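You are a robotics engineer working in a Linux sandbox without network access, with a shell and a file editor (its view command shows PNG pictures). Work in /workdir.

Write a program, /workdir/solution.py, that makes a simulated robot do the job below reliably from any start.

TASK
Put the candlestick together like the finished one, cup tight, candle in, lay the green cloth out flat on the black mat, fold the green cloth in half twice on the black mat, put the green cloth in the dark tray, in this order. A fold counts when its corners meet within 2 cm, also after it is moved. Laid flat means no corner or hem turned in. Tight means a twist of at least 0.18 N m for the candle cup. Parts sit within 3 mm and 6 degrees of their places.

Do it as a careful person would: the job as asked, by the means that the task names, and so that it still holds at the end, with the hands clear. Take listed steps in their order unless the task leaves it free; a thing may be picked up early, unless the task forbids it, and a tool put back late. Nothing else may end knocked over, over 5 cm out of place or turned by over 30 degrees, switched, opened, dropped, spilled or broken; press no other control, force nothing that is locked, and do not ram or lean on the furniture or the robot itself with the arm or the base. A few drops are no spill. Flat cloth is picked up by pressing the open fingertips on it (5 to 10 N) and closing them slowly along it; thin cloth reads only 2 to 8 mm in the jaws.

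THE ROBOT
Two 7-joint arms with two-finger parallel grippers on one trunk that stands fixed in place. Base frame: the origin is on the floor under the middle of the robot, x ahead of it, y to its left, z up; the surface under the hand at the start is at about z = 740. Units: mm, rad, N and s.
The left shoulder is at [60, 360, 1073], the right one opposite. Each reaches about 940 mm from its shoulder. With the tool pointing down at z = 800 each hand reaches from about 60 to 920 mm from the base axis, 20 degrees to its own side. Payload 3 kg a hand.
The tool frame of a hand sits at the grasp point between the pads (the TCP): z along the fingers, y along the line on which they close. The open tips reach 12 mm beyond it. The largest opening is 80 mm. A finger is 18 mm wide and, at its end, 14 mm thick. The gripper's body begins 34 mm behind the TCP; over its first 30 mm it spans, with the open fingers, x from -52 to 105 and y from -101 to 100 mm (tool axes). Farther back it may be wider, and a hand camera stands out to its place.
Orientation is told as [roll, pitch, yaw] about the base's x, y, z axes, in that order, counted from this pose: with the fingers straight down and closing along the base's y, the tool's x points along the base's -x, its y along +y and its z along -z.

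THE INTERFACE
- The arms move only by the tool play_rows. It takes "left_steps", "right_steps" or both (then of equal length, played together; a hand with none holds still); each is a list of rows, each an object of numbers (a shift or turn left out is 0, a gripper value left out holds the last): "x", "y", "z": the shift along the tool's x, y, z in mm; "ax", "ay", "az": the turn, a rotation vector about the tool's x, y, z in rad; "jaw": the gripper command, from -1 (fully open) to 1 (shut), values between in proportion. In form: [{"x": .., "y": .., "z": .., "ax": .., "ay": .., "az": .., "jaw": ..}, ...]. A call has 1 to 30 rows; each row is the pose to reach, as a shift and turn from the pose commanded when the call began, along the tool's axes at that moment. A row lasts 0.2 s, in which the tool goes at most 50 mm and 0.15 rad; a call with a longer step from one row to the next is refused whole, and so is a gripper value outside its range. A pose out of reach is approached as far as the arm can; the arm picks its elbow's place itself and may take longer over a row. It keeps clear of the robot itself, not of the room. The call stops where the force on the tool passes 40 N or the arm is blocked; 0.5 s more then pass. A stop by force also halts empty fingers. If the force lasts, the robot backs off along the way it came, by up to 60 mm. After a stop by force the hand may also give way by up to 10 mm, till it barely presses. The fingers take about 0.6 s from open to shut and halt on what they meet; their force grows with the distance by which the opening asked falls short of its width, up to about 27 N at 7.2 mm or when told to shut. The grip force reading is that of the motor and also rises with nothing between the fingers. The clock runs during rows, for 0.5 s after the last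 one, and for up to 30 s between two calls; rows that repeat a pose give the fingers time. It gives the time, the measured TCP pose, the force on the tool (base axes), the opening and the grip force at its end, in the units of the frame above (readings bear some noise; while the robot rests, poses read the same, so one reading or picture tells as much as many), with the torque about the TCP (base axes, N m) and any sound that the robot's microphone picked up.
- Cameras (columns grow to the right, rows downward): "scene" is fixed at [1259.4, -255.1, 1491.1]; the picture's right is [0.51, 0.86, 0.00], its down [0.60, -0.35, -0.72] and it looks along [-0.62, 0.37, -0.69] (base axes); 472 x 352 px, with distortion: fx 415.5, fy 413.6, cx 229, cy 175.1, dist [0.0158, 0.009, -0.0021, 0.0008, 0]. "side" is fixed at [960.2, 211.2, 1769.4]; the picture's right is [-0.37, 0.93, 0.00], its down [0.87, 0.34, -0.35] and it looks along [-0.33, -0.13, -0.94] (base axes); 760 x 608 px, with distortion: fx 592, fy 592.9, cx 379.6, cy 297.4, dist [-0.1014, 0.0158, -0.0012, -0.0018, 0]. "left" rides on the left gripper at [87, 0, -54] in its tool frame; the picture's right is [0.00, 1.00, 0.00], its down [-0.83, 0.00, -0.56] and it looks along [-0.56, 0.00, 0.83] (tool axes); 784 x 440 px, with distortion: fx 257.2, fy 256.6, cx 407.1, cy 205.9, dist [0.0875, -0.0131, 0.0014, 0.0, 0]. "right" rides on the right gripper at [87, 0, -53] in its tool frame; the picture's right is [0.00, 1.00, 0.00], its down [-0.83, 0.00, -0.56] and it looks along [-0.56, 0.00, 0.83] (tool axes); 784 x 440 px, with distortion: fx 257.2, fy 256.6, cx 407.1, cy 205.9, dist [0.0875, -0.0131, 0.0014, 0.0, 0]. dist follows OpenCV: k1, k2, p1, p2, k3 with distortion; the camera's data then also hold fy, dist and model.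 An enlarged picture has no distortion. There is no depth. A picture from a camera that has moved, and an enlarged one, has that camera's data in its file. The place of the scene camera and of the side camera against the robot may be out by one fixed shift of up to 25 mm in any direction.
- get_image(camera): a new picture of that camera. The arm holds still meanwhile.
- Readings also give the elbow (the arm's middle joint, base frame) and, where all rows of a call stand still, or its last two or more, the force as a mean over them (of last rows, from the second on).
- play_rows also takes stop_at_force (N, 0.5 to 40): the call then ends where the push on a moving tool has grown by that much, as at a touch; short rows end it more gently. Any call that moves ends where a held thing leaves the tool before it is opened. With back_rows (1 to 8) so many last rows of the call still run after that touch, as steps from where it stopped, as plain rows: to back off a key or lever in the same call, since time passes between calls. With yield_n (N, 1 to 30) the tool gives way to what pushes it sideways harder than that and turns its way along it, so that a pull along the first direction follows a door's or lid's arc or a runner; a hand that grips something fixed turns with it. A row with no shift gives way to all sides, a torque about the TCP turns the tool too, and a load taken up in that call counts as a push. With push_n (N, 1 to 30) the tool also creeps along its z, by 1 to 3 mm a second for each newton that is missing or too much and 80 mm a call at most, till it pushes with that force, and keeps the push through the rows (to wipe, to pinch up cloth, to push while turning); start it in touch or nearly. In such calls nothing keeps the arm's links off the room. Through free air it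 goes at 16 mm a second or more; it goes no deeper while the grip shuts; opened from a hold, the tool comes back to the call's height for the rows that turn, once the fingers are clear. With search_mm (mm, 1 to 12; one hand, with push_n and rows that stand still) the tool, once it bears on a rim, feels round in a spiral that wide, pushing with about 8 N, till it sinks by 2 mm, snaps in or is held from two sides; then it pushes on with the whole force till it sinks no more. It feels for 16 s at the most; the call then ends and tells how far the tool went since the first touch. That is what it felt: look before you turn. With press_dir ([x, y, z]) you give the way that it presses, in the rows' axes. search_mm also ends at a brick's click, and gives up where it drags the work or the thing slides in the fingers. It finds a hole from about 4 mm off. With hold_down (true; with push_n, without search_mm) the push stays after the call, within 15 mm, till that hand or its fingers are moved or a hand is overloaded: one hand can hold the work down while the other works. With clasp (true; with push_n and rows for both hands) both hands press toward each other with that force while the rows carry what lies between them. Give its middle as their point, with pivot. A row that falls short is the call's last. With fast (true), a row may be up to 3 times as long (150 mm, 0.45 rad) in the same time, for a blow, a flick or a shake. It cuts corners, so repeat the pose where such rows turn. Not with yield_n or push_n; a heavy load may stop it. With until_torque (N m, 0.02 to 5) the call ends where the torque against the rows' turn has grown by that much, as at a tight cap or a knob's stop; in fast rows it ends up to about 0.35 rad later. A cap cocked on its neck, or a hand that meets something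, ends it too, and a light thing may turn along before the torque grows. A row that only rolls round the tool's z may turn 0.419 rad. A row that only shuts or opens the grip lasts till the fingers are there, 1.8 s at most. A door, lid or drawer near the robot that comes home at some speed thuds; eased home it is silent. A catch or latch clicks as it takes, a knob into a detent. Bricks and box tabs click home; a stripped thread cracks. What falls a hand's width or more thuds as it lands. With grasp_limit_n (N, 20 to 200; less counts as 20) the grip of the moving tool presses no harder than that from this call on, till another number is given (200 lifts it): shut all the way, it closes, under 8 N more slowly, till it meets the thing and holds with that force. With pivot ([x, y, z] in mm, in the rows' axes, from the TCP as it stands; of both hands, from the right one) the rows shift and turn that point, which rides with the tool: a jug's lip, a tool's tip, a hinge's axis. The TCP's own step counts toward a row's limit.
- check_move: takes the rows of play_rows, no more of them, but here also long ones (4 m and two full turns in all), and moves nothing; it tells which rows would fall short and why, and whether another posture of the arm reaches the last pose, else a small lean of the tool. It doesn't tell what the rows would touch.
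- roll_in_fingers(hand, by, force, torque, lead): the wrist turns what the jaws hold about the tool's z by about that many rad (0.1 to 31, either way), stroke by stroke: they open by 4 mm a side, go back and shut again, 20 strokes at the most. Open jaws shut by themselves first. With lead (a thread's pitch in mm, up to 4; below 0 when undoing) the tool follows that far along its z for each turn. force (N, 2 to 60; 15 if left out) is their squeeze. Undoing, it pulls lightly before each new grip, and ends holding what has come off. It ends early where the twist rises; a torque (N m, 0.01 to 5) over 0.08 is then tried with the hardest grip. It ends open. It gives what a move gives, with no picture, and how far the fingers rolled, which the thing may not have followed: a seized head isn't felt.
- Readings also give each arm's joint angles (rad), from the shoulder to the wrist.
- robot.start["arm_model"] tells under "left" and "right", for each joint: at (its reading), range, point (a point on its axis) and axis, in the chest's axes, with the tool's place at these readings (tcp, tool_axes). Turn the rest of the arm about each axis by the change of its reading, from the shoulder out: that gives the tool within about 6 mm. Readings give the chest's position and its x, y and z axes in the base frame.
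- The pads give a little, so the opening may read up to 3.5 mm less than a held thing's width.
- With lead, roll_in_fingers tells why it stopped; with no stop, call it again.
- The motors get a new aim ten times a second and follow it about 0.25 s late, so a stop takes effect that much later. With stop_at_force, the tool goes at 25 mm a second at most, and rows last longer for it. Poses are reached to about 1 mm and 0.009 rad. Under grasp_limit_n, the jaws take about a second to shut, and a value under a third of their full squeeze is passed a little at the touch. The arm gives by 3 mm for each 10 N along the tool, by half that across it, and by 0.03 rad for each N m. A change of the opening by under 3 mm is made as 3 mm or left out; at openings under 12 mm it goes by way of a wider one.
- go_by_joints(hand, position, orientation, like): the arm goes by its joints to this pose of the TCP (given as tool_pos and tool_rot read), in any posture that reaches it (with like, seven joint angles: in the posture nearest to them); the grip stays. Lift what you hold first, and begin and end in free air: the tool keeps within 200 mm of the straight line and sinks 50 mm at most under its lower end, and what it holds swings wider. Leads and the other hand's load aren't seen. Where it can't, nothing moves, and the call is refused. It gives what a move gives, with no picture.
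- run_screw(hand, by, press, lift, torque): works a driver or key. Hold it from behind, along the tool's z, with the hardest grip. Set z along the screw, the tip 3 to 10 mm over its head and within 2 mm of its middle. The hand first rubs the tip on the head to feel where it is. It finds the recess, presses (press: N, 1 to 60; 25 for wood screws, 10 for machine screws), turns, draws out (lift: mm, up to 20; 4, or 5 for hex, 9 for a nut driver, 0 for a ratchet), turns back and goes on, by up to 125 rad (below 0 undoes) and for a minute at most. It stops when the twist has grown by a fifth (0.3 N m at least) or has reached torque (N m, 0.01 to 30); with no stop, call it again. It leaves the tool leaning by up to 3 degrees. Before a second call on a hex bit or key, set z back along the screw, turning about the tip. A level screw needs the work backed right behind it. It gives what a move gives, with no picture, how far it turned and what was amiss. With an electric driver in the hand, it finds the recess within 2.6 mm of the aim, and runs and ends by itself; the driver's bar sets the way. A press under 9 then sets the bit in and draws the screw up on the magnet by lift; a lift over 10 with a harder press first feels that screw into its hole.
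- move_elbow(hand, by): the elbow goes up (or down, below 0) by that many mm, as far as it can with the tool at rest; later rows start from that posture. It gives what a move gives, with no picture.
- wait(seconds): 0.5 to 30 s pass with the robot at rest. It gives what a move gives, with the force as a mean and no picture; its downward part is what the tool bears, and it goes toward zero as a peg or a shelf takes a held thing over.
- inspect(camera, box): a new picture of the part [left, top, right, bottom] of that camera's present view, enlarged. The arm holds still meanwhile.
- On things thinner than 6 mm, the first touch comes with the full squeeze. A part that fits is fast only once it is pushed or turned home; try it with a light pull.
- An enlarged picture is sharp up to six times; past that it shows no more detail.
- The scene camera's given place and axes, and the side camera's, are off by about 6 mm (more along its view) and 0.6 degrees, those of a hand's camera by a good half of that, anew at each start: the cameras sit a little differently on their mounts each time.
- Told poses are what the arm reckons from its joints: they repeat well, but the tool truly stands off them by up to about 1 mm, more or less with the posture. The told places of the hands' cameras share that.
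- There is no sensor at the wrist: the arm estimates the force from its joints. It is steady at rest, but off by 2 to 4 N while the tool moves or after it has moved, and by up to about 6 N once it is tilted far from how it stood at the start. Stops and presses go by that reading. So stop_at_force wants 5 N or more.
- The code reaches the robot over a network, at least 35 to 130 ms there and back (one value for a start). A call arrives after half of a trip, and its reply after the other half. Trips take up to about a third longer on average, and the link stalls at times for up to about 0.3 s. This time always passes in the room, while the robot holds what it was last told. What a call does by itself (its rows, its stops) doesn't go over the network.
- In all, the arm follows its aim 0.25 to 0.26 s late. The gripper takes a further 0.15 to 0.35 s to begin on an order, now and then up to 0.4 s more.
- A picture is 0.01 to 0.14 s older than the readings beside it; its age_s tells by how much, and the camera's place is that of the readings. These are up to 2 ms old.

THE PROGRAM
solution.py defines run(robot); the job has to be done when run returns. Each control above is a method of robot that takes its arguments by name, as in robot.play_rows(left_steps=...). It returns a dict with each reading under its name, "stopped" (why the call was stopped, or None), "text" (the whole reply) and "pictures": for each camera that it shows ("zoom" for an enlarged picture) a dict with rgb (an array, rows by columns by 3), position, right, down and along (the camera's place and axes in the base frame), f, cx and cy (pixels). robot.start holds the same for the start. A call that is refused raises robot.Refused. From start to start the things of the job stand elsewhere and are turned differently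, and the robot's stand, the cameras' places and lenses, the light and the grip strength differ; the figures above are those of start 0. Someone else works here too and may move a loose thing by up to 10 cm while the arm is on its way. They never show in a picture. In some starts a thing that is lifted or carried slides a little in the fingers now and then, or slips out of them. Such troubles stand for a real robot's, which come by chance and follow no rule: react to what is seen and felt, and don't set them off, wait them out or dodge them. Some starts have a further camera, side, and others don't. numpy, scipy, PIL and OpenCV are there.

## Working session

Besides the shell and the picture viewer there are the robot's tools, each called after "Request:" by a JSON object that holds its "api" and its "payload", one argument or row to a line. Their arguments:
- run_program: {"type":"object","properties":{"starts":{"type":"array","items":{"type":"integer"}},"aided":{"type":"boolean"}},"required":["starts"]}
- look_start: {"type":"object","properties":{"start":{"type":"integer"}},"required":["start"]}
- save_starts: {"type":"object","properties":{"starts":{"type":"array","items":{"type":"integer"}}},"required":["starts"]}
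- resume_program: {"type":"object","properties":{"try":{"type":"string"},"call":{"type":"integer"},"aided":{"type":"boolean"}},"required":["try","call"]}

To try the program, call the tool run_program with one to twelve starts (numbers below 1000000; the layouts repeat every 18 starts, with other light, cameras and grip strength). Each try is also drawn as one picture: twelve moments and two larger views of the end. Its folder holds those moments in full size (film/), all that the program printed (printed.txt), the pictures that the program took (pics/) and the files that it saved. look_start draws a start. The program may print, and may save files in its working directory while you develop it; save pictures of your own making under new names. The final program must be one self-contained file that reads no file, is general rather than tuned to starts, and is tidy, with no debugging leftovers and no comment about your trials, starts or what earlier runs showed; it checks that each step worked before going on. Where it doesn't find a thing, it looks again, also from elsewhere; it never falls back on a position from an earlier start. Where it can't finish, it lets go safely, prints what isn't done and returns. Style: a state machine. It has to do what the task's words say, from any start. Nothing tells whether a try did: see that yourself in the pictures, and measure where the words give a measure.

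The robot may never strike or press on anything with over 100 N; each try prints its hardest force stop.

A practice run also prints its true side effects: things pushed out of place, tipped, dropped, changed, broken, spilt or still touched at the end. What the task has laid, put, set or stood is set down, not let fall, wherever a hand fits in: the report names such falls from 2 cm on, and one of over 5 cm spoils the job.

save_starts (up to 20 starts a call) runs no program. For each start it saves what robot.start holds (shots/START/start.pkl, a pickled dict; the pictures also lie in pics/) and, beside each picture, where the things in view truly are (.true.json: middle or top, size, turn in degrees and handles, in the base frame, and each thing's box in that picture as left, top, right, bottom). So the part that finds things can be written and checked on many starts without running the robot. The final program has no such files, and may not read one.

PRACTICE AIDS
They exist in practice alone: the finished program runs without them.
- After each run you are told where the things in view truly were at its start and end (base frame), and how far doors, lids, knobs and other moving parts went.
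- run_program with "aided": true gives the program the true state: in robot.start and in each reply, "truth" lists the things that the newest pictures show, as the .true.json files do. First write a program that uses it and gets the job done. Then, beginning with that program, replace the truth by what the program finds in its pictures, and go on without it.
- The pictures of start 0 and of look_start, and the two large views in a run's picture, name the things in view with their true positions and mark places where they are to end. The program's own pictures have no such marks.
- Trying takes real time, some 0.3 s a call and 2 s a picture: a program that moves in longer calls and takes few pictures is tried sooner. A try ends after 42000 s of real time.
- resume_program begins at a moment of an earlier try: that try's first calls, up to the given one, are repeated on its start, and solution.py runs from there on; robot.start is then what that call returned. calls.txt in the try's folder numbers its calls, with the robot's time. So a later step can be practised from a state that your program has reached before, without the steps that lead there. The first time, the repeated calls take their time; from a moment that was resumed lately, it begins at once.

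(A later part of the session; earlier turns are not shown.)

Request:
{"api": "run_program", "payload": {
  "starts": [0,1,2,3,4,5,6,7,8,9,11,17],
  "aided": true
}}

```text
start 0: the program ran to its end; ended at 463 s after 330 calls; force stops 0; side effects: none; picture: runs/013_start0/film.png
truly, at the start (base frame, mm): candlestick foot middle [786.0, -171.0, 810.0], turned -88.0 degrees; brass ball middle [637.0, -140.0, 753.0], turned -65.0 degrees; brass stem middle [710.0, -231.0, 765.0], turned -103.0 degrees; brass collar middle [877.0, -162.0, 748.0], turned -92.0 degrees; drip pan middle [631.0, -229.0, 748.0], turned -99.0 degrees; red candle middle [869.0, -250.0, 790.0], turned -60.0 degrees; candle cup middle [701.0, -284.0, 758.0], turned 167.0 degrees; green cloth middle [759.0, 109.0, 764.0], its own corners [[753.0, 122.0, 743.0], [726.0, 14.0, 744.0], [723.0, 123.0, 762.0], [767.0, 234.0, 743.0]], 20% lying open; black mat top [760.0, 90.0, 742.0], turned -90.0 degrees; dark tray top [755.0, 400.0, 745.0], turned -90.0 degrees; mallet rest middle [700.0, -382.0, 768.0], turned -90.0 degrees; mallet rest middle [700.0, -438.0, 768.0], turned -90.0 degrees; gong post middle [850.0, -382.0, 857.0], turned -90.0 degrees; red crest middle [772.0, -410.0, 771.0], turned -90.0 degrees; gong post middle [850.0, -438.0, 857.0], turned -90.0 degrees; drilled parts block middle [775.0, -410.0, 751.0], turned -90.0 degrees
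truly, at the end (base frame, mm): 
SETBACK the foot is not where it was
SETBACK the drip pan slipped out of the fingers
SETBACK not seen standing: drip pan
SETBACK not seen standing: drip pan
SETBACK not seen standing: drip pan
SETBACK not seen standing: drip pan
SETBACK not seen standing: drip pan
t 462.9

start 1: the program ran to its end; ended at 549 s after 371 calls; force stops 0; side effects: none; picture: runs/013_start1/film.png
truly, at the start (base frame, mm): candlestick foot middle [778.0, -172.0, 810.0], turned -103.0 degrees; brass ball middle [650.0, -143.0, 753.0], turned -101.0 degrees; brass stem middle [687.0, -214.0, 765.0], turned -78.0 degrees; brass collar middle [905.0, -156.0, 748.0], turned -72.0 degrees; drip pan middle [618.0, -211.0, 748.0], turned -103.0 degrees; red candle middle [770.0, -260.0, 790.0], turned -84.0 degrees; candle cup middle [784.0, -311.0, 758.0], turned -156.0 degrees; green cloth middle [759.0, 109.0, 764.0], its own corners [[753.0, 122.0, 743.0], [726.0, 15.0, 744.0], [723.0, 123.0, 762.0], [767.0, 234.0, 743.0]], 20% lying open; black mat top [760.0, 90.0, 742.0], turned -90.0 degrees; dark tray top [755.0, 400.0, 745.0], turned -90.0 degrees; mallet rest middle [700.0, -382.0, 768.0], turned -90.0 degrees; gong post middle [850.0, -382.0, 857.0], turned -90.0 degrees; mallet rest middle [700.0, -438.0, 768.0], turned -90.0 degrees; red crest middle [772.0, -410.0, 771.0], turned -90.0 degrees; gong post middle [850.0, -438.0, 857.0], turned -90.0 degrees; drilled parts block middle [775.0, -410.0, 751.0], turned -90.0 degrees
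truly, at the end (base frame, mm): candlestick foot middle [604.0, -398.0, 810.0], turned -102.0 degrees; brass ball middle [604.0, -398.0, 781.0], turned -102.0 degrees; brass stem middle [604.0, -398.0, 819.0], turned -78.0 degrees; brass collar middle [604.0, -398.0, 852.0], turned -67.0 degrees; drip pan middle [615.0, -150.0, 748.0], turned 110.0 degrees; red candle middle [770.0, -260.0, 790.0], turned -84.0 degrees; candle cup middle [784.0, -311.0, 758.0], turned -156.0 degrees; green cloth middle [759.0, 109.0, 764.0], its own corners [[753.0, 122.0, 743.0], [726.0, 15.0, 744.0], [723.0, 123.0, 762.0], [767.0, 234.0, 743.0]], 20% lying open; black mat top [760.0, 90.0, 742.0], turned -90.0 degrees; dark tray top [755.0, 400.0, 745.0], turned -90.0 degrees; mallet rest middle [700.0, -382.0, 768.0], turned -90.0 degrees; gong post middle [850.0, -382.0, 857.0], turned -90.0 degrees; mallet rest middle [700.0, -438.0, 768.0], turned -90.0 degrees; red crest middle [772.0, -410.0, 771.0], turned -90.0 degrees; gong post middle [850.0, -438.0, 857.0], turned -90.0 degrees; dark tray middle [755.0, 400.0, 752.0], turned -90.0 degrees
SETBACK the drip pan slipped out of the fingers
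SETBACK not seen standing: drip pan
SETBACK not seen standing: drip pan
SETBACK not seen standing: drip pan
SETBACK not seen standing: drip pan
SETBACK not seen standing: drip pan
SETBACK not seen standing: drip pan
SETBACK not seen standing: drip pan
t 548.5

start 2: the program ran to its end; ended at 483 s after 324 calls; force stops 0; side effects: none; picture: runs/013_start2/film.png
truly, at the start (base frame, mm): candlestick foot middle [761.0, -153.0, 810.0], turned -91.0 degrees; brass ball middle [630.0, -135.0, 753.0], turned -76.0 degrees; brass stem middle [751.0, -245.0, 765.0], turned -60.0 degrees; brass collar middle [903.0, -138.0, 748.0], turned -90.0 degrees; drip pan middle [645.0, -265.0, 748.0], turned -109.0 degrees; red candle middle [841.0, -257.0, 790.0], turned -95.0 degrees; candle cup middle [920.0, -277.0, 758.0], turned -178.0 degrees; green cloth middle [759.0, 109.0, 764.0], its own corners [[753.0, 122.0, 743.0], [726.0, 14.0, 744.0], [723.0, 123.0, 762.0], [767.0, 234.0, 743.0]], 20% lying open; black mat top [760.0, 90.0, 742.0], turned -90.0 degrees; dark tray top [755.0, 400.0, 745.0], turned -90.0 degrees; gong post middle [850.0, -382.0, 857.0], turned -90.0 degrees; mallet rest middle [700.0, -382.0, 768.0], turned -90.0 degrees; gong post middle [850.0, -438.0, 857.0], turned -90.0 degrees; dark tray middle [755.0, 400.0, 752.0], turned -90.0 degrees; red crest middle [772.0, -410.0, 771.0], turned -90.0 degrees; mallet rest middle [700.0, -438.0, 768.0], turned -90.0 degrees
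truly, at the end (base frame, mm): candlestick foot middle [619.0, -389.0, 810.0], turned -118.0 degrees; brass ball middle [619.0, -390.0, 781.0], turned -104.0 degrees; brass stem middle [619.0, -390.0, 819.0], turned -87.0 degrees; brass collar middle [619.0, -390.0, 852.0], turned -115.0 degrees; drip pan middle [619.0, -389.0, 868.0], turned -66.0 degrees; red candle middle [619.0, -389.0, 935.0], turned -95.0 degrees; candle cup middle [619.0, -389.0, 889.0], turned -40.0 degrees; green cloth middle [759.0, 109.0, 764.0], its own corners [[753.0, 122.0, 743.0], [726.0, 14.0, 744.0], [723.0, 123.0, 762.0], [767.0, 234.0, 743.0]], 20% lying open; black mat top [760.0, 90.0, 742.0], turned -90.0 degrees; dark tray top [755.0, 400.0, 745.0], turned -90.0 degrees; gong post middle [850.0, -382.0, 857.0], turned -89.0 degrees; mallet rest middle [700.0, -382.0, 768.0], turned -90.0 degrees; red crest middle [772.0, -410.0, 771.0], turned -90.0 degrees; gong post middle [850.0, -438.0, 857.0], turned -90.0 degrees; mallet rest middle [700.0, -438.0, 768.0], turned -90.0 degrees; dark tray middle [755.0, 400.0, 752.0], turned -90.0 degrees
t 482.3

start 3: the program ran to its end; ended at 484 s after 345 calls; force stops 0; side effects: none; picture: runs/013_start3/film.png
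truly, at the start (base frame, mm): candlestick foot middle [750.0, -54.0, 810.0], turned -89.0 degrees; brass ball middle [649.0, -52.0, 753.0], turned -109.0 degrees; brass stem middle [724.0, -203.0, 765.0], turned -60.0 degrees; brass collar middle [846.0, -50.0, 748.0], turned -106.0 degrees; drip pan middle [632.0, -159.0, 748.0], turned -112.0 degrees; red candle middle [894.0, -57.0, 790.0], turned -68.0 degrees; candle cup middle [754.0, -148.0, 758.0], turned -166.0 degrees; green cloth middle [759.0, 209.0, 764.0], its own corners [[753.0, 222.0, 743.0], [726.0, 114.0, 744.0], [723.0, 223.0, 762.0], [767.0, 334.0, 743.0]], 20% lying open; black mat top [760.0, 190.0, 742.0], turned -90.0 degrees; dark tray top [755.0, 500.0, 745.0], turned -90.0 degrees; gong post middle [850.0, -282.0, 857.0], turned -90.0 degrees; mallet rest middle [700.0, -282.0, 768.0], turned -90.0 degrees; gong post middle [850.0, -338.0, 857.0], turned -90.0 degrees; red crest middle [772.0, -310.0, 771.0], turned -90.0 degrees; mallet rest middle [700.0, -338.0, 768.0], turned -90.0 degrees; dark tray middle [755.0, 500.0, 752.0], turned -90.0 degrees
truly, at the end (base frame, mm): candlestick foot middle [593.0, -354.0, 810.0], turned 13.0 degrees; brass ball middle [594.0, -354.0, 781.0], turned -9.0 degrees; brass stem middle [593.0, -354.0, 819.0], turned 41.0 degrees; brass collar middle [593.0, -354.0, 852.0], turned -6.0 degrees; drip pan middle [593.0, -353.0, 868.0], turned 138.0 degrees; red candle middle [594.0, -354.0, 935.0], turned -68.0 degrees; candle cup middle [593.0, -354.0, 889.0], turned -81.0 degrees; green cloth middle [759.0, 209.0, 764.0], its own corners [[753.0, 222.0, 743.0], [726.0, 114.0, 744.0], [723.0, 223.0, 762.0], [767.0, 334.0, 743.0]], 20% lying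 open; black mat top [760.0, 190.0, 742.0], turned -90.0 degrees; dark tray top [755.0, 500.0, 745.0], turned -90.0 degrees; mallet rest middle [700.0, -282.0, 768.0], turned -90.0 degrees; gong post middle [850.0, -282.0, 857.0], turned -90.0 degrees; mallet rest middle [700.0, -338.0, 768.0], turned -90.0 degrees; red crest middle [772.0, -310.0, 771.0], turned -90.0 degrees; gong post middle [850.0, -338.0, 857.0], turned -90.0 degrees; drilled parts block middle [775.0, -310.0, 751.0], turned -90.0 degrees
SETBACK the foot is not where it was
t 483.5

start 4: the program ran to its end; ended at 491 s after 351 calls; force stops 0; side effects: none; picture: runs/013_start4/film.png
truly, at the start (base frame, mm): candlestick foot middle [802.0, -175.0, 810.0], turned -93.0 degrees; brass ball middle [597.0, -134.0, 753.0], turned -108.0 degrees; brass stem middle [730.0, -310.0, 765.0], turned -113.0 degrees; brass collar middle [882.0, -125.0, 748.0], turned -80.0 degrees; drip pan middle [675.0, -161.0, 748.0], turned -59.0 degrees; red candle middle [907.0, -193.0, 790.0], turned -119.0 degrees; candle cup middle [805.0, -271.0, 758.0], turned -169.0 degrees; green cloth middle [759.0, 109.0, 764.0], its own corners [[753.0, 122.0, 743.0], [726.0, 14.0, 744.0], [723.0, 123.0, 762.0], [767.0, 234.0, 743.0]], 20% lying open; black mat top [760.0, 90.0, 742.0], turned -90.0 degrees; dark tray top [755.0, 400.0, 745.0], turned -90.0 degrees; dark tray middle [755.0, 400.0, 752.0], turned -90.0 degrees; mallet rest middle [700.0, -382.0, 768.0], turned -90.0 degrees; mallet rest middle [700.0, -438.0, 768.0], turned -90.0 degrees; gong post middle [850.0, -382.0, 857.0], turned -90.0 degrees; red crest middle [772.0, -410.0, 771.0], turned -90.0 degrees; gong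 post middle [850.0, -438.0, 857.0], turned -90.0 degrees
truly, at the end (base frame, mm): candlestick foot middle [608.0, -388.0, 810.0], turned -110.0 degrees; brass ball middle [608.0, -388.0, 781.0], turned -127.0 degrees; brass stem middle [608.0, -388.0, 819.0], turned -130.0 degrees; brass collar middle [608.0, -388.0, 852.0], turned -96.0 degrees; drip pan middle [608.0, -388.0, 868.0], turned -76.0 degrees; red candle middle [608.0, -388.0, 935.0], turned -120.0 degrees; candle cup middle [608.0, -388.0, 889.0], turned -177.0 degrees; green cloth middle [759.0, 109.0, 764.0], its own corners [[753.0, 122.0, 743.0], [726.0, 14.0, 744.0], [723.0, 123.0, 762.0], [767.0, 234.0, 743.0]], 20% lying open; black mat top [760.0, 90.0, 742.0], turned -90.0 degrees; dark tray top [755.0, 400.0, 745.0], turned -90.0 degrees; mallet rest middle [700.0, -382.0, 768.0], turned -90.0 degrees; gong post middle [850.0, -382.0, 857.0], turned -90.0 degrees; red crest middle [772.0, -410.0, 771.0], turned -90.0 degrees; dark tray middle [755.0, 400.0, 752.0], turned -90.0 degrees; mallet rest middle [700.0, -438.0, 768.0], turned -90.0 degrees; gong post middle [850.0, -438.0, 857.0], turned -90.0 degrees
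SETBACK the foot is not where it was
t 490.3

start 5: the program ran to its end; ended at 388 s after 267 calls; force stops 0; side effects: none; picture: runs/013_start5/film.png
truly, at the start (base frame, mm): candlestick foot middle [792.0, -161.0, 810.0], turned -88.0 degrees; brass ball middle [597.0, -129.0, 753.0], turned -91.0 degrees; brass stem middle [744.0, -265.0, 765.0], turned -63.0 degrees; brass collar middle [886.0, -165.0, 748.0], turned -97.0 degrees; drip pan middle [641.0, -238.0, 748.0], turned -123.0 degrees; red candle middle [935.0, -218.0, 790.0], turned -104.0 degrees; candle cup middle [819.0, -266.0, 758.0], turned -153.0 degrees; green cloth middle [759.0, 109.0, 764.0], its own corners [[753.0, 122.0, 743.0], [726.0, 14.0, 744.0], [723.0, 123.0, 762.0], [767.0, 234.0, 743.0]], 20% lying open; black mat top [760.0, 90.0, 742.0], turned -90.0 degrees; dark tray top [755.0, 400.0, 745.0], turned -90.0 degrees; mallet rest middle [700.0, -382.0, 768.0], turned -90.0 degrees; gong post middle [850.0, -382.0, 857.0], turned -90.0 degrees; mallet rest middle [700.0, -438.0, 768.0], turned -90.0 degrees; red crest middle [772.0, -410.0, 771.0], turned -90.0 degrees; gong post middle [850.0, -438.0, 857.0], turned -90.0 degrees; drilled parts block middle [775.0, -410.0, 751.0], turned -90.0 degrees
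truly, at the end (base frame, mm): candlestick foot middle [605.0, -391.0, 810.0], turned -88.0 degrees; brass ball middle [605.0, -391.0, 781.0], turned -80.0 degrees; brass stem middle [719.0, -225.0, 751.0], turned -146.0 degrees; brass collar middle [886.0, -165.0, 748.0], turned -97.0 degrees; drip pan middle [641.0, -238.0, 748.0], turned -123.0 degrees; red candle middle [935.0, -218.0, 790.0], turned -104.0 degrees; candle cup middle [819.0, -266.0, 758.0], turned -153.0 degrees; green cloth middle [759.0, 109.0, 764.0], its own corners [[753.0, 122.0, 743.0], [726.0, 14.0, 744.0], [723.0, 123.0, 762.0], [767.0, 234.0, 743.0]], 20% lying open; black mat top [760.0, 90.0, 742.0], turned -90.0 degrees; dark tray top [755.0, 400.0, 745.0], turned -90.0 degrees; mallet rest middle [700.0, -382.0, 768.0], turned -90.0 degrees; gong post middle [850.0, -382.0, 857.0], turned -90.0 degrees; red crest middle [772.0, -410.0, 771.0], turned -90.0 degrees; mallet rest middle [700.0, -438.0, 768.0], turned -90.0 degrees; dark tray middle [755.0, 400.0, 752.0], turned -90.0 degrees; gong post middle [850.0, -438.0, 857.0], turned -90.0 degrees
SETBACK the ball slipped out of the fingers
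SETBACK the stem slipped out of the fingers
SETBACK not seen standing: stem
SETBACK not seen standing: stem
SETBACK not seen standing: stem
SETBACK not seen standing: stem
SETBACK not seen standing: stem
t 388.1

start 6: the program ran to its end; ended at 673 s after 445 calls; force stops 0; side effects: cs foot on the floor; cs ball on the floor; cs stem on the floor; cs collar on the floor; cs pan on the floor; cs cup on the floor; picture: runs/013_start6/film.png
truly, at the start (base frame, mm): candlestick foot middle [776.0, -167.0, 810.0], turned -98.0 degrees; brass ball middle [605.0, -139.0, 753.0], turned -121.0 degrees; brass stem middle [718.0, -300.0, 765.0], turned -96.0 degrees; brass collar middle [921.0, -166.0, 748.0], turned -104.0 degrees; drip pan middle [635.0, -209.0, 748.0], turned -96.0 degrees; red candle middle [770.0, -255.0, 790.0], turned -113.0 degrees; candle cup middle [700.0, -254.0, 758.0], turned -177.0 degrees; green cloth middle [759.0, 109.0, 764.0], its own corners [[753.0, 122.0, 743.0], [726.0, 14.0, 744.0], [723.0, 123.0, 762.0], [767.0, 234.0, 743.0]], 20% lying open; black mat top [760.0, 90.0, 742.0], turned -90.0 degrees; dark tray top [755.0, 400.0, 745.0], turned -90.0 degrees; mallet rest middle [700.0, -382.0, 768.0], turned -90.0 degrees; mallet rest middle [700.0, -438.0, 768.0], turned -90.0 degrees; red crest middle [772.0, -410.0, 771.0], turned -90.0 degrees; gong post middle [850.0, -382.0, 857.0], turned -90.0 degrees; drilled parts block middle [775.0, -410.0, 751.0], turned -90.0 degrees; gong post middle [850.0, -438.0, 857.0], turned -90.0 degrees
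truly, at the end (base frame, mm): candlestick foot middle [302.0, -583.0, 35.0], turned -60.0 degrees; brass ball middle [324.0, -602.0, 40.0], turned 36.0 degrees; brass stem middle [296.0, -577.0, 34.0], turned -51.0 degrees; brass collar middle [271.0, -556.0, 29.0], turned 19.0 degrees; drip pan middle [259.0, -546.0, 27.0], turned 43.0 degrees; red candle middle [764.0, -300.0, 790.0], turned -112.0 degrees; candle cup middle [243.0, -533.0, 23.0], turned 44.0 degrees; green cloth middle [759.0, 109.0, 764.0], its own corners [[753.0, 122.0, 743.0], [726.0, 14.0, 744.0], [723.0, 123.0, 762.0], [767.0, 234.0, 743.0]], 20% lying open; black mat top [760.0, 90.0, 742.0], turned -90.0 degrees; dark tray top [755.0, 400.0, 745.0], turned -90.0 degrees; mallet rest middle [700.0, -382.0, 768.0], turned -90.0 degrees; gong post middle [850.0, -382.0, 857.0], turned -90.0 degrees; dark tray middle [755.0, 400.0, 752.0], turned -90.0 degrees; red crest middle [772.0, -410.0, 771.0], turned -90.0 degrees; mallet rest middle [700.0, -438.0, 768.0], turned -90.0 degrees; gong post middle [850.0, -438.0, 857.0], turned -90.0 degrees
SETBACK the foot slipped out of the fingers
SETBACK the foot is not where it was
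SETBACK not seen standing: foot
SETBACK the candle slipped out of the fingers
SETBACK not seen standing: foot
SETBACK the candle slipped out of the fingers
SETBACK not seen standing: foot
t 672.5

start 7: the program ran to its end; ended at 454 s after 313 calls; force stops 0; side effects: none; picture: runs/013_start7/film.png
truly, at the start (base frame, mm): candlestick foot middle [788.0, -171.0, 810.0], turned -104.0 degrees; brass ball middle [604.0, -146.0, 753.0], turned -73.0 degrees; brass stem middle [658.0, -173.0, 765.0], turned -86.0 degrees; brass collar middle [881.0, -145.0, 748.0], turned -109.0 degrees; drip pan middle [611.0, -259.0, 748.0], turned -108.0 degrees; red candle middle [929.0, -175.0, 790.0], turned -50.0 degrees; candle cup middle [768.0, -292.0, 758.0], turned -173.0 degrees; green cloth middle [759.0, 109.0, 764.0], its own corners [[753.0, 122.0, 743.0], [726.0, 14.0, 744.0], [723.0, 123.0, 762.0], [767.0, 234.0, 743.0]], 20% lying open; black mat top [760.0, 90.0, 742.0], turned -90.0 degrees; dark tray top [755.0, 400.0, 745.0], turned -90.0 degrees; mallet rest middle [700.0, -382.0, 768.0], turned -90.0 degrees; gong post middle [850.0, -382.0, 857.0], turned -90.0 degrees; mallet rest middle [700.0, -438.0, 768.0], turned -90.0 degrees; red crest middle [772.0, -410.0, 771.0], turned -90.0 degrees; gong post middle [850.0, -438.0, 857.0], turned -90.0 degrees; drilled parts block middle [775.0, -410.0, 751.0], turned -90.0 degrees
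truly, at the end (base frame, mm): candlestick foot middle [608.0, -389.0, 810.0], turned -116.0 degrees; brass ball middle [608.0, -389.0, 781.0], turned -84.0 degrees; brass stem middle [608.0, -389.0, 819.0], turned -97.0 degrees; brass collar middle [608.0, -389.0, 852.0], turned -127.0 degrees; drip pan middle [608.0, -389.0, 868.0], turned -120.0 degrees; red candle middle [608.0, -389.0, 935.0], turned -51.0 degrees; candle cup middle [608.0, -389.0, 889.0], turned 46.0 degrees; green cloth middle [759.0, 109.0, 764.0], its own corners [[753.0, 122.0, 743.0], [726.0, 14.0, 744.0], [723.0, 123.0, 762.0], [767.0, 234.0, 743.0]], 20% lying open; black mat top [760.0, 90.0, 742.0], turned -90.0 degrees; dark tray top [755.0, 400.0, 745.0], turned -90.0 degrees; mallet rest middle [700.0, -382.0, 768.0], turned -90.0 degrees; gong post middle [850.0, -382.0, 857.0], turned -90.0 degrees; red crest middle [772.0, -410.0, 771.0], turned -90.0 degrees; dark tray middle [755.0, 400.0, 752.0], turned -90.0 degrees; mallet rest middle [700.0, -438.0, 768.0], turned -90.0 degrees; gong post middle [850.0, -438.0, 857.0], turned -90.0 degrees
t 454.0

start 8: the program ran to its end; ended at 471 s after 312 calls; force stops 0; side effects: none; picture: runs/013_start8/film.png
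truly, at the start (base frame, mm): candlestick foot middle [783.0, -178.0, 810.0], turned -88.0 degrees; brass ball middle [670.0, -135.0, 753.0], turned -76.0 degrees; brass stem middle [682.0, -235.0, 765.0], turned -89.0 degrees; brass collar middle [867.0, -145.0, 748.0], turned -85.0 degrees; drip pan middle [607.0, -235.0, 748.0], turned -105.0 degrees; red candle middle [861.0, -258.0, 790.0], turned -101.0 degrees; candle cup middle [692.0, -297.0, 758.0], turned -163.0 degrees; green cloth middle [759.0, 109.0, 764.0], its own corners [[753.0, 122.0, 743.0], [726.0, 14.0, 744.0], [723.0, 123.0, 762.0], [767.0, 234.0, 743.0]], 20% lying open; black mat top [760.0, 90.0, 742.0], turned -90.0 degrees; dark tray top [755.0, 400.0, 745.0], turned -90.0 degrees; mallet rest middle [700.0, -382.0, 768.0], turned -90.0 degrees; gong post middle [850.0, -382.0, 857.0], turned -90.0 degrees; mallet rest middle [700.0, -438.0, 768.0], turned -90.0 degrees; gong post middle [850.0, -438.0, 857.0], turned -90.0 degrees; red crest middle [772.0, -410.0, 771.0], turned -90.0 degrees; dark tray middle [755.0, 400.0, 752.0], turned -90.0 degrees
truly, at the end (base frame, mm): candlestick foot middle [609.0, -386.0, 810.0], turned -99.0 degrees; brass ball middle [609.0, -386.0, 781.0], turned -92.0 degrees; brass stem middle [609.0, -386.0, 819.0], turned -100.0 degrees; brass collar middle [608.0, -386.0, 852.0], turned -97.0 degrees; drip pan middle [608.0, -385.0, 868.0], turned -108.0 degrees; red candle middle [608.0, -386.0, 935.0], turned -102.0 degrees; candle cup middle [609.0, -386.0, 889.0], turned 77.0 degrees; green cloth middle [759.0, 109.0, 764.0], its own corners [[753.0, 122.0, 743.0], [726.0, 14.0, 744.0], [723.0, 123.0, 762.0], [767.0, 234.0, 743.0]],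 20% lying open; black mat top [760.0, 90.0, 742.0], turned -90.0 degrees; dark tray top [755.0, 400.0, 745.0], turned -90.0 degrees; mallet rest middle [700.0, -382.0, 768.0], turned -90.0 degrees; gong post middle [850.0, -382.0, 857.0], turned -90.0 degrees; dark tray middle [755.0, 400.0, 752.0], turned -90.0 degrees; red crest middle [772.0, -410.0, 771.0], turned -90.0 degrees; mallet rest middle [700.0, -438.0, 768.0], turned -90.0 degrees; gong post middle [850.0, -438.0, 857.0], turned -90.0 degrees
t 470.4

start 9: the program ran to its end; ended at 468 s after 316 calls; force stops 0; side effects: none; picture: runs/013_start9/film.png
truly, at the start (base frame, mm): candlestick foot middle [794.0, -161.0, 810.0], turned -96.0 degrees; brass ball middle [637.0, -141.0, 753.0], turned -94.0 degrees; brass stem middle [701.0, -277.0, 765.0], turned -103.0 degrees; brass collar middle [916.0, -132.0, 748.0], turned -125.0 degrees; drip pan middle [655.0, -218.0, 748.0], turned -83.0 degrees; red candle middle [854.0, -245.0, 790.0], turned -60.0 degrees; candle cup middle [791.0, -249.0, 758.0], turned 146.0 degrees; green cloth middle [759.0, 109.0, 764.0], its own corners [[753.0, 122.0, 743.0], [726.0, 14.0, 744.0], [723.0, 123.0, 762.0], [767.0, 234.0, 743.0]], 20% lying open; black mat top [760.0, 90.0, 742.0], turned -90.0 degrees; dark tray top [755.0, 400.0, 745.0], turned -90.0 degrees; mallet rest middle [700.0, -382.0, 768.0], turned -90.0 degrees; mallet rest middle [700.0, -438.0, 768.0], turned -90.0 degrees; gong post middle [850.0, -382.0, 857.0], turned -90.0 degrees; red crest middle [772.0, -410.0, 771.0], turned -90.0 degrees; gong post middle [850.0, -438.0, 857.0], turned -90.0 degrees; drilled parts block middle [775.0, -410.0,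 751.0], turned -90.0 degrees
truly, at the end (base frame, mm): candlestick foot middle [616.0, -390.0, 810.0], turned -157.0 degrees; brass ball middle [616.0, -391.0, 781.0], turned -155.0 degrees; brass stem middle [616.0, -391.0, 819.0], turned -164.0 degrees; brass collar middle [616.0, -391.0, 852.0], turned 176.0 degrees; drip pan middle [616.0, -390.0, 868.0], turned -26.0 degrees; red candle middle [616.0, -390.0, 935.0], turned -60.0 degrees; candle cup middle [616.0, -390.0, 889.0], turned 105.0 degrees; green cloth middle [759.0, 109.0, 764.0], its own corners [[753.0, 122.0, 743.0], [726.0, 14.0, 744.0], [723.0, 123.0, 762.0], [767.0, 234.0, 743.0]], 20% lying open; black mat top [760.0, 90.0, 742.0], turned -90.0 degrees; dark tray top [755.0, 400.0, 745.0], turned -90.0 degrees; gong post middle [850.0, -382.0, 857.0], turned -90.0 degrees; mallet rest middle [700.0, -382.0, 768.0], turned -90.0 degrees; red crest middle [772.0, -410.0, 771.0], turned -90.0 degrees; gong post middle [850.0, -438.0, 857.0], turned -90.0 degrees; mallet rest middle [700.0, -438.0, 768.0], turned -90.0 degrees; dark tray middle [755.0, 400.0, 752.0], turned -90.0 degrees
t 467.5

start 11: the program ran to its end; ended at 452 s after 306 calls; force stops 0; side effects: none; picture: runs/013_start11/film.png
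truly, at the start (base frame, mm): candlestick foot middle [790.0, -166.0, 810.0], turned -101.0 degrees; brass ball middle [588.0, -130.0, 753.0], turned -102.0 degrees; brass stem middle [677.0, -268.0, 765.0], turned -57.0 degrees; brass collar middle [921.0, -164.0, 748.0], turned -98.0 degrees; drip pan middle [601.0, -223.0, 748.0], turned -75.0 degrees; red candle middle [821.0, -280.0, 790.0], turned -84.0 degrees; candle cup middle [684.0, -201.0, 758.0], turned -141.0 degrees; green cloth middle [759.0, 109.0, 764.0], its own corners [[753.0, 122.0, 743.0], [726.0, 14.0, 744.0], [723.0, 123.0, 762.0], [767.0, 234.0, 743.0]], 20% lying open; black mat top [760.0, 90.0, 742.0], turned -90.0 degrees; dark tray top [755.0, 400.0, 745.0], turned -90.0 degrees; brass finial middle [655.0, -815.0, 759.0], turned 180.0 degrees; brass finial middle [655.0, -880.0, 759.0], turned 180.0 degrees; gong beam middle [686.0, -625.0, 749.0], turned -90.0 degrees; mallet stand middle [745.0, -850.0, 752.0], turned -90.0 degrees; small mallet middle [745.0, -850.0, 764.0], turned -90.0 degrees; dark tray middle [755.0, 400.0, 752.0], turned -90.0 degrees
truly, at the end (base frame, mm): candlestick foot middle [611.0, -394.0, 810.0], turned -113.0 degrees; brass ball middle [611.0, -394.0, 781.0], turned -114.0 degrees; brass stem middle [611.0, -394.0, 819.0], turned -68.0 degrees; brass collar middle [611.0, -394.0, 852.0], turned -104.0 degrees; drip pan middle [611.0, -394.0, 868.0], turned -81.0 degrees; red candle middle [611.0, -394.0, 935.0], turned -84.0 degrees; candle cup middle [611.0, -394.0, 889.0], turned -169.0 degrees; green cloth middle [759.0, 109.0, 764.0], its own corners [[753.0, 122.0, 743.0], [726.0, 14.0, 744.0], [723.0, 123.0, 762.0], [767.0, 234.0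, 743.0]], 20% lying open; black mat top [760.0, 90.0, 742.0], turned -90.0 degrees; dark tray top [755.0, 400.0, 745.0], turned -90.0 degrees; mallet rest middle [700.0, -382.0, 768.0], turned -90.0 degrees; gong post middle [850.0, -382.0, 857.0], turned -90.0 degrees; red crest middle [772.0, -410.0, 771.0], turned -90.0 degrees; mallet rest middle [700.0, -438.0, 768.0], turned -90.0 degrees; gong post middle [850.0, -438.0, 857.0], turned -90.0 degrees; dark tray middle [755.0, 400.0, 752.0], turned -90.0 degrees
t 452.0

start 17: the program ran to its end; ended at 461 s after 319 calls; force stops 0; side effects: none; picture: runs/013_start17/film.png
truly, at the start (base frame, mm): candlestick foot middle [754.0, -175.0, 810.0], turned -92.0 degrees; brass ball middle [647.0, -148.0, 753.0], turned -115.0 degrees; brass stem middle [739.0, -258.0, 765.0], turned -55.0 degrees; brass collar middle [915.0, -144.0, 748.0], turned -90.0 degrees; drip pan middle [646.0, -239.0, 748.0], turned -66.0 degrees; red candle middle [804.0, -272.0, 790.0], turned -94.0 degrees; candle cup middle [722.0, -312.0, 758.0], turned -148.0 degrees; green cloth middle [759.0, 109.0, 764.0], its own corners [[753.0, 122.0, 743.0], [726.0, 14.0, 744.0], [723.0, 123.0, 762.0], [767.0, 234.0, 743.0]], 20% lying open; black mat top [760.0, 90.0, 742.0], turned -90.0 degrees; dark tray top [755.0, 400.0, 745.0], turned -90.0 degrees; mallet rest middle [700.0, -382.0, 768.0], turned -90.0 degrees; gong post middle [850.0, -382.0, 857.0], turned -90.0 degrees; mallet rest middle [700.0, -438.0, 768.0], turned -90.0 degrees; red crest middle [772.0, -410.0, 771.0], turned -90.0 degrees; gong post middle [850.0, -438.0, 857.0], turned -90.0 degrees; drilled parts block middle [775.0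, -410.0, 751.0], turned -90.0 degrees
truly, at the end (base frame, mm): candlestick foot middle [611.0, -391.0, 810.0], turned -88.0 degrees; brass ball middle [611.0, -391.0, 781.0], turned -115.0 degrees; brass stem middle [611.0, -391.0, 819.0], turned -43.0 degrees; brass collar middle [611.0, -391.0, 852.0], turned 61.0 degrees; drip pan middle [611.0, -391.0, 868.0], turned -64.0 degrees; red candle middle [610.0, -391.0, 935.0], turned -94.0 degrees; candle cup middle [611.0, -391.0, 889.0], turned 124.0 degrees; green cloth middle [759.0, 109.0, 764.0], its own corners [[753.0, 122.0, 743.0], [726.0, 14.0, 744.0], [723.0, 123.0, 762.0], [767.0, 234.0, 743.0]], 20% lying open; black mat top [760.0, 90.0, 742.0], turned -90.0 degrees; dark tray top [755.0, 400.0, 745.0], turned -90.0 degrees; mallet rest middle [700.0, -382.0, 768.0], turned -90.0 degrees; gong post middle [850.0, -382.0, 857.0], turned -90.0 degrees; red crest middle [772.0, -410.0, 771.0], turned -90.0 degrees; mallet rest middle [700.0, -438.0, 768.0], turned -90.0 degrees; dark tray middle [755.0, 400.0, 752.0], turned -90.0 degrees; gong post middle [850.0, -438.0, 857.0], turned -90.0 degrees
SETBACK the collar slipped out of the fingers
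t 461.0
```

```bash
cd /workdir; ls; ls runs | tail -15; wc -l src/*.py dev/*.py
```

```text
dev
pics
runs
shots
solution.py
src
start0
tools
view
012_start7
012_start8
012_start9
013_start0
013_start1
013_start11
013_start17
013_start2
013_start3
013_start4
013_start5
013_start6
013_start7
013_start8
013_start9
    38 src/00_head.py
   283 src/10_geometry.py
   182 src/20_arms.py
   260 src/30_table.py
   131 src/40_parts.py
   205 src/50_bench.py
   337 src/60_candlestick.py
   408 src/70_cloth.py
   105 dev/bench1.py
   138 dev/cloth1.py
    49 dev/cloth2.py
    27 dev/dbg.py
    30 dev/lib.py
    35 dev/pinch1.py
    44 dev/stick1.py
  2272 total
```

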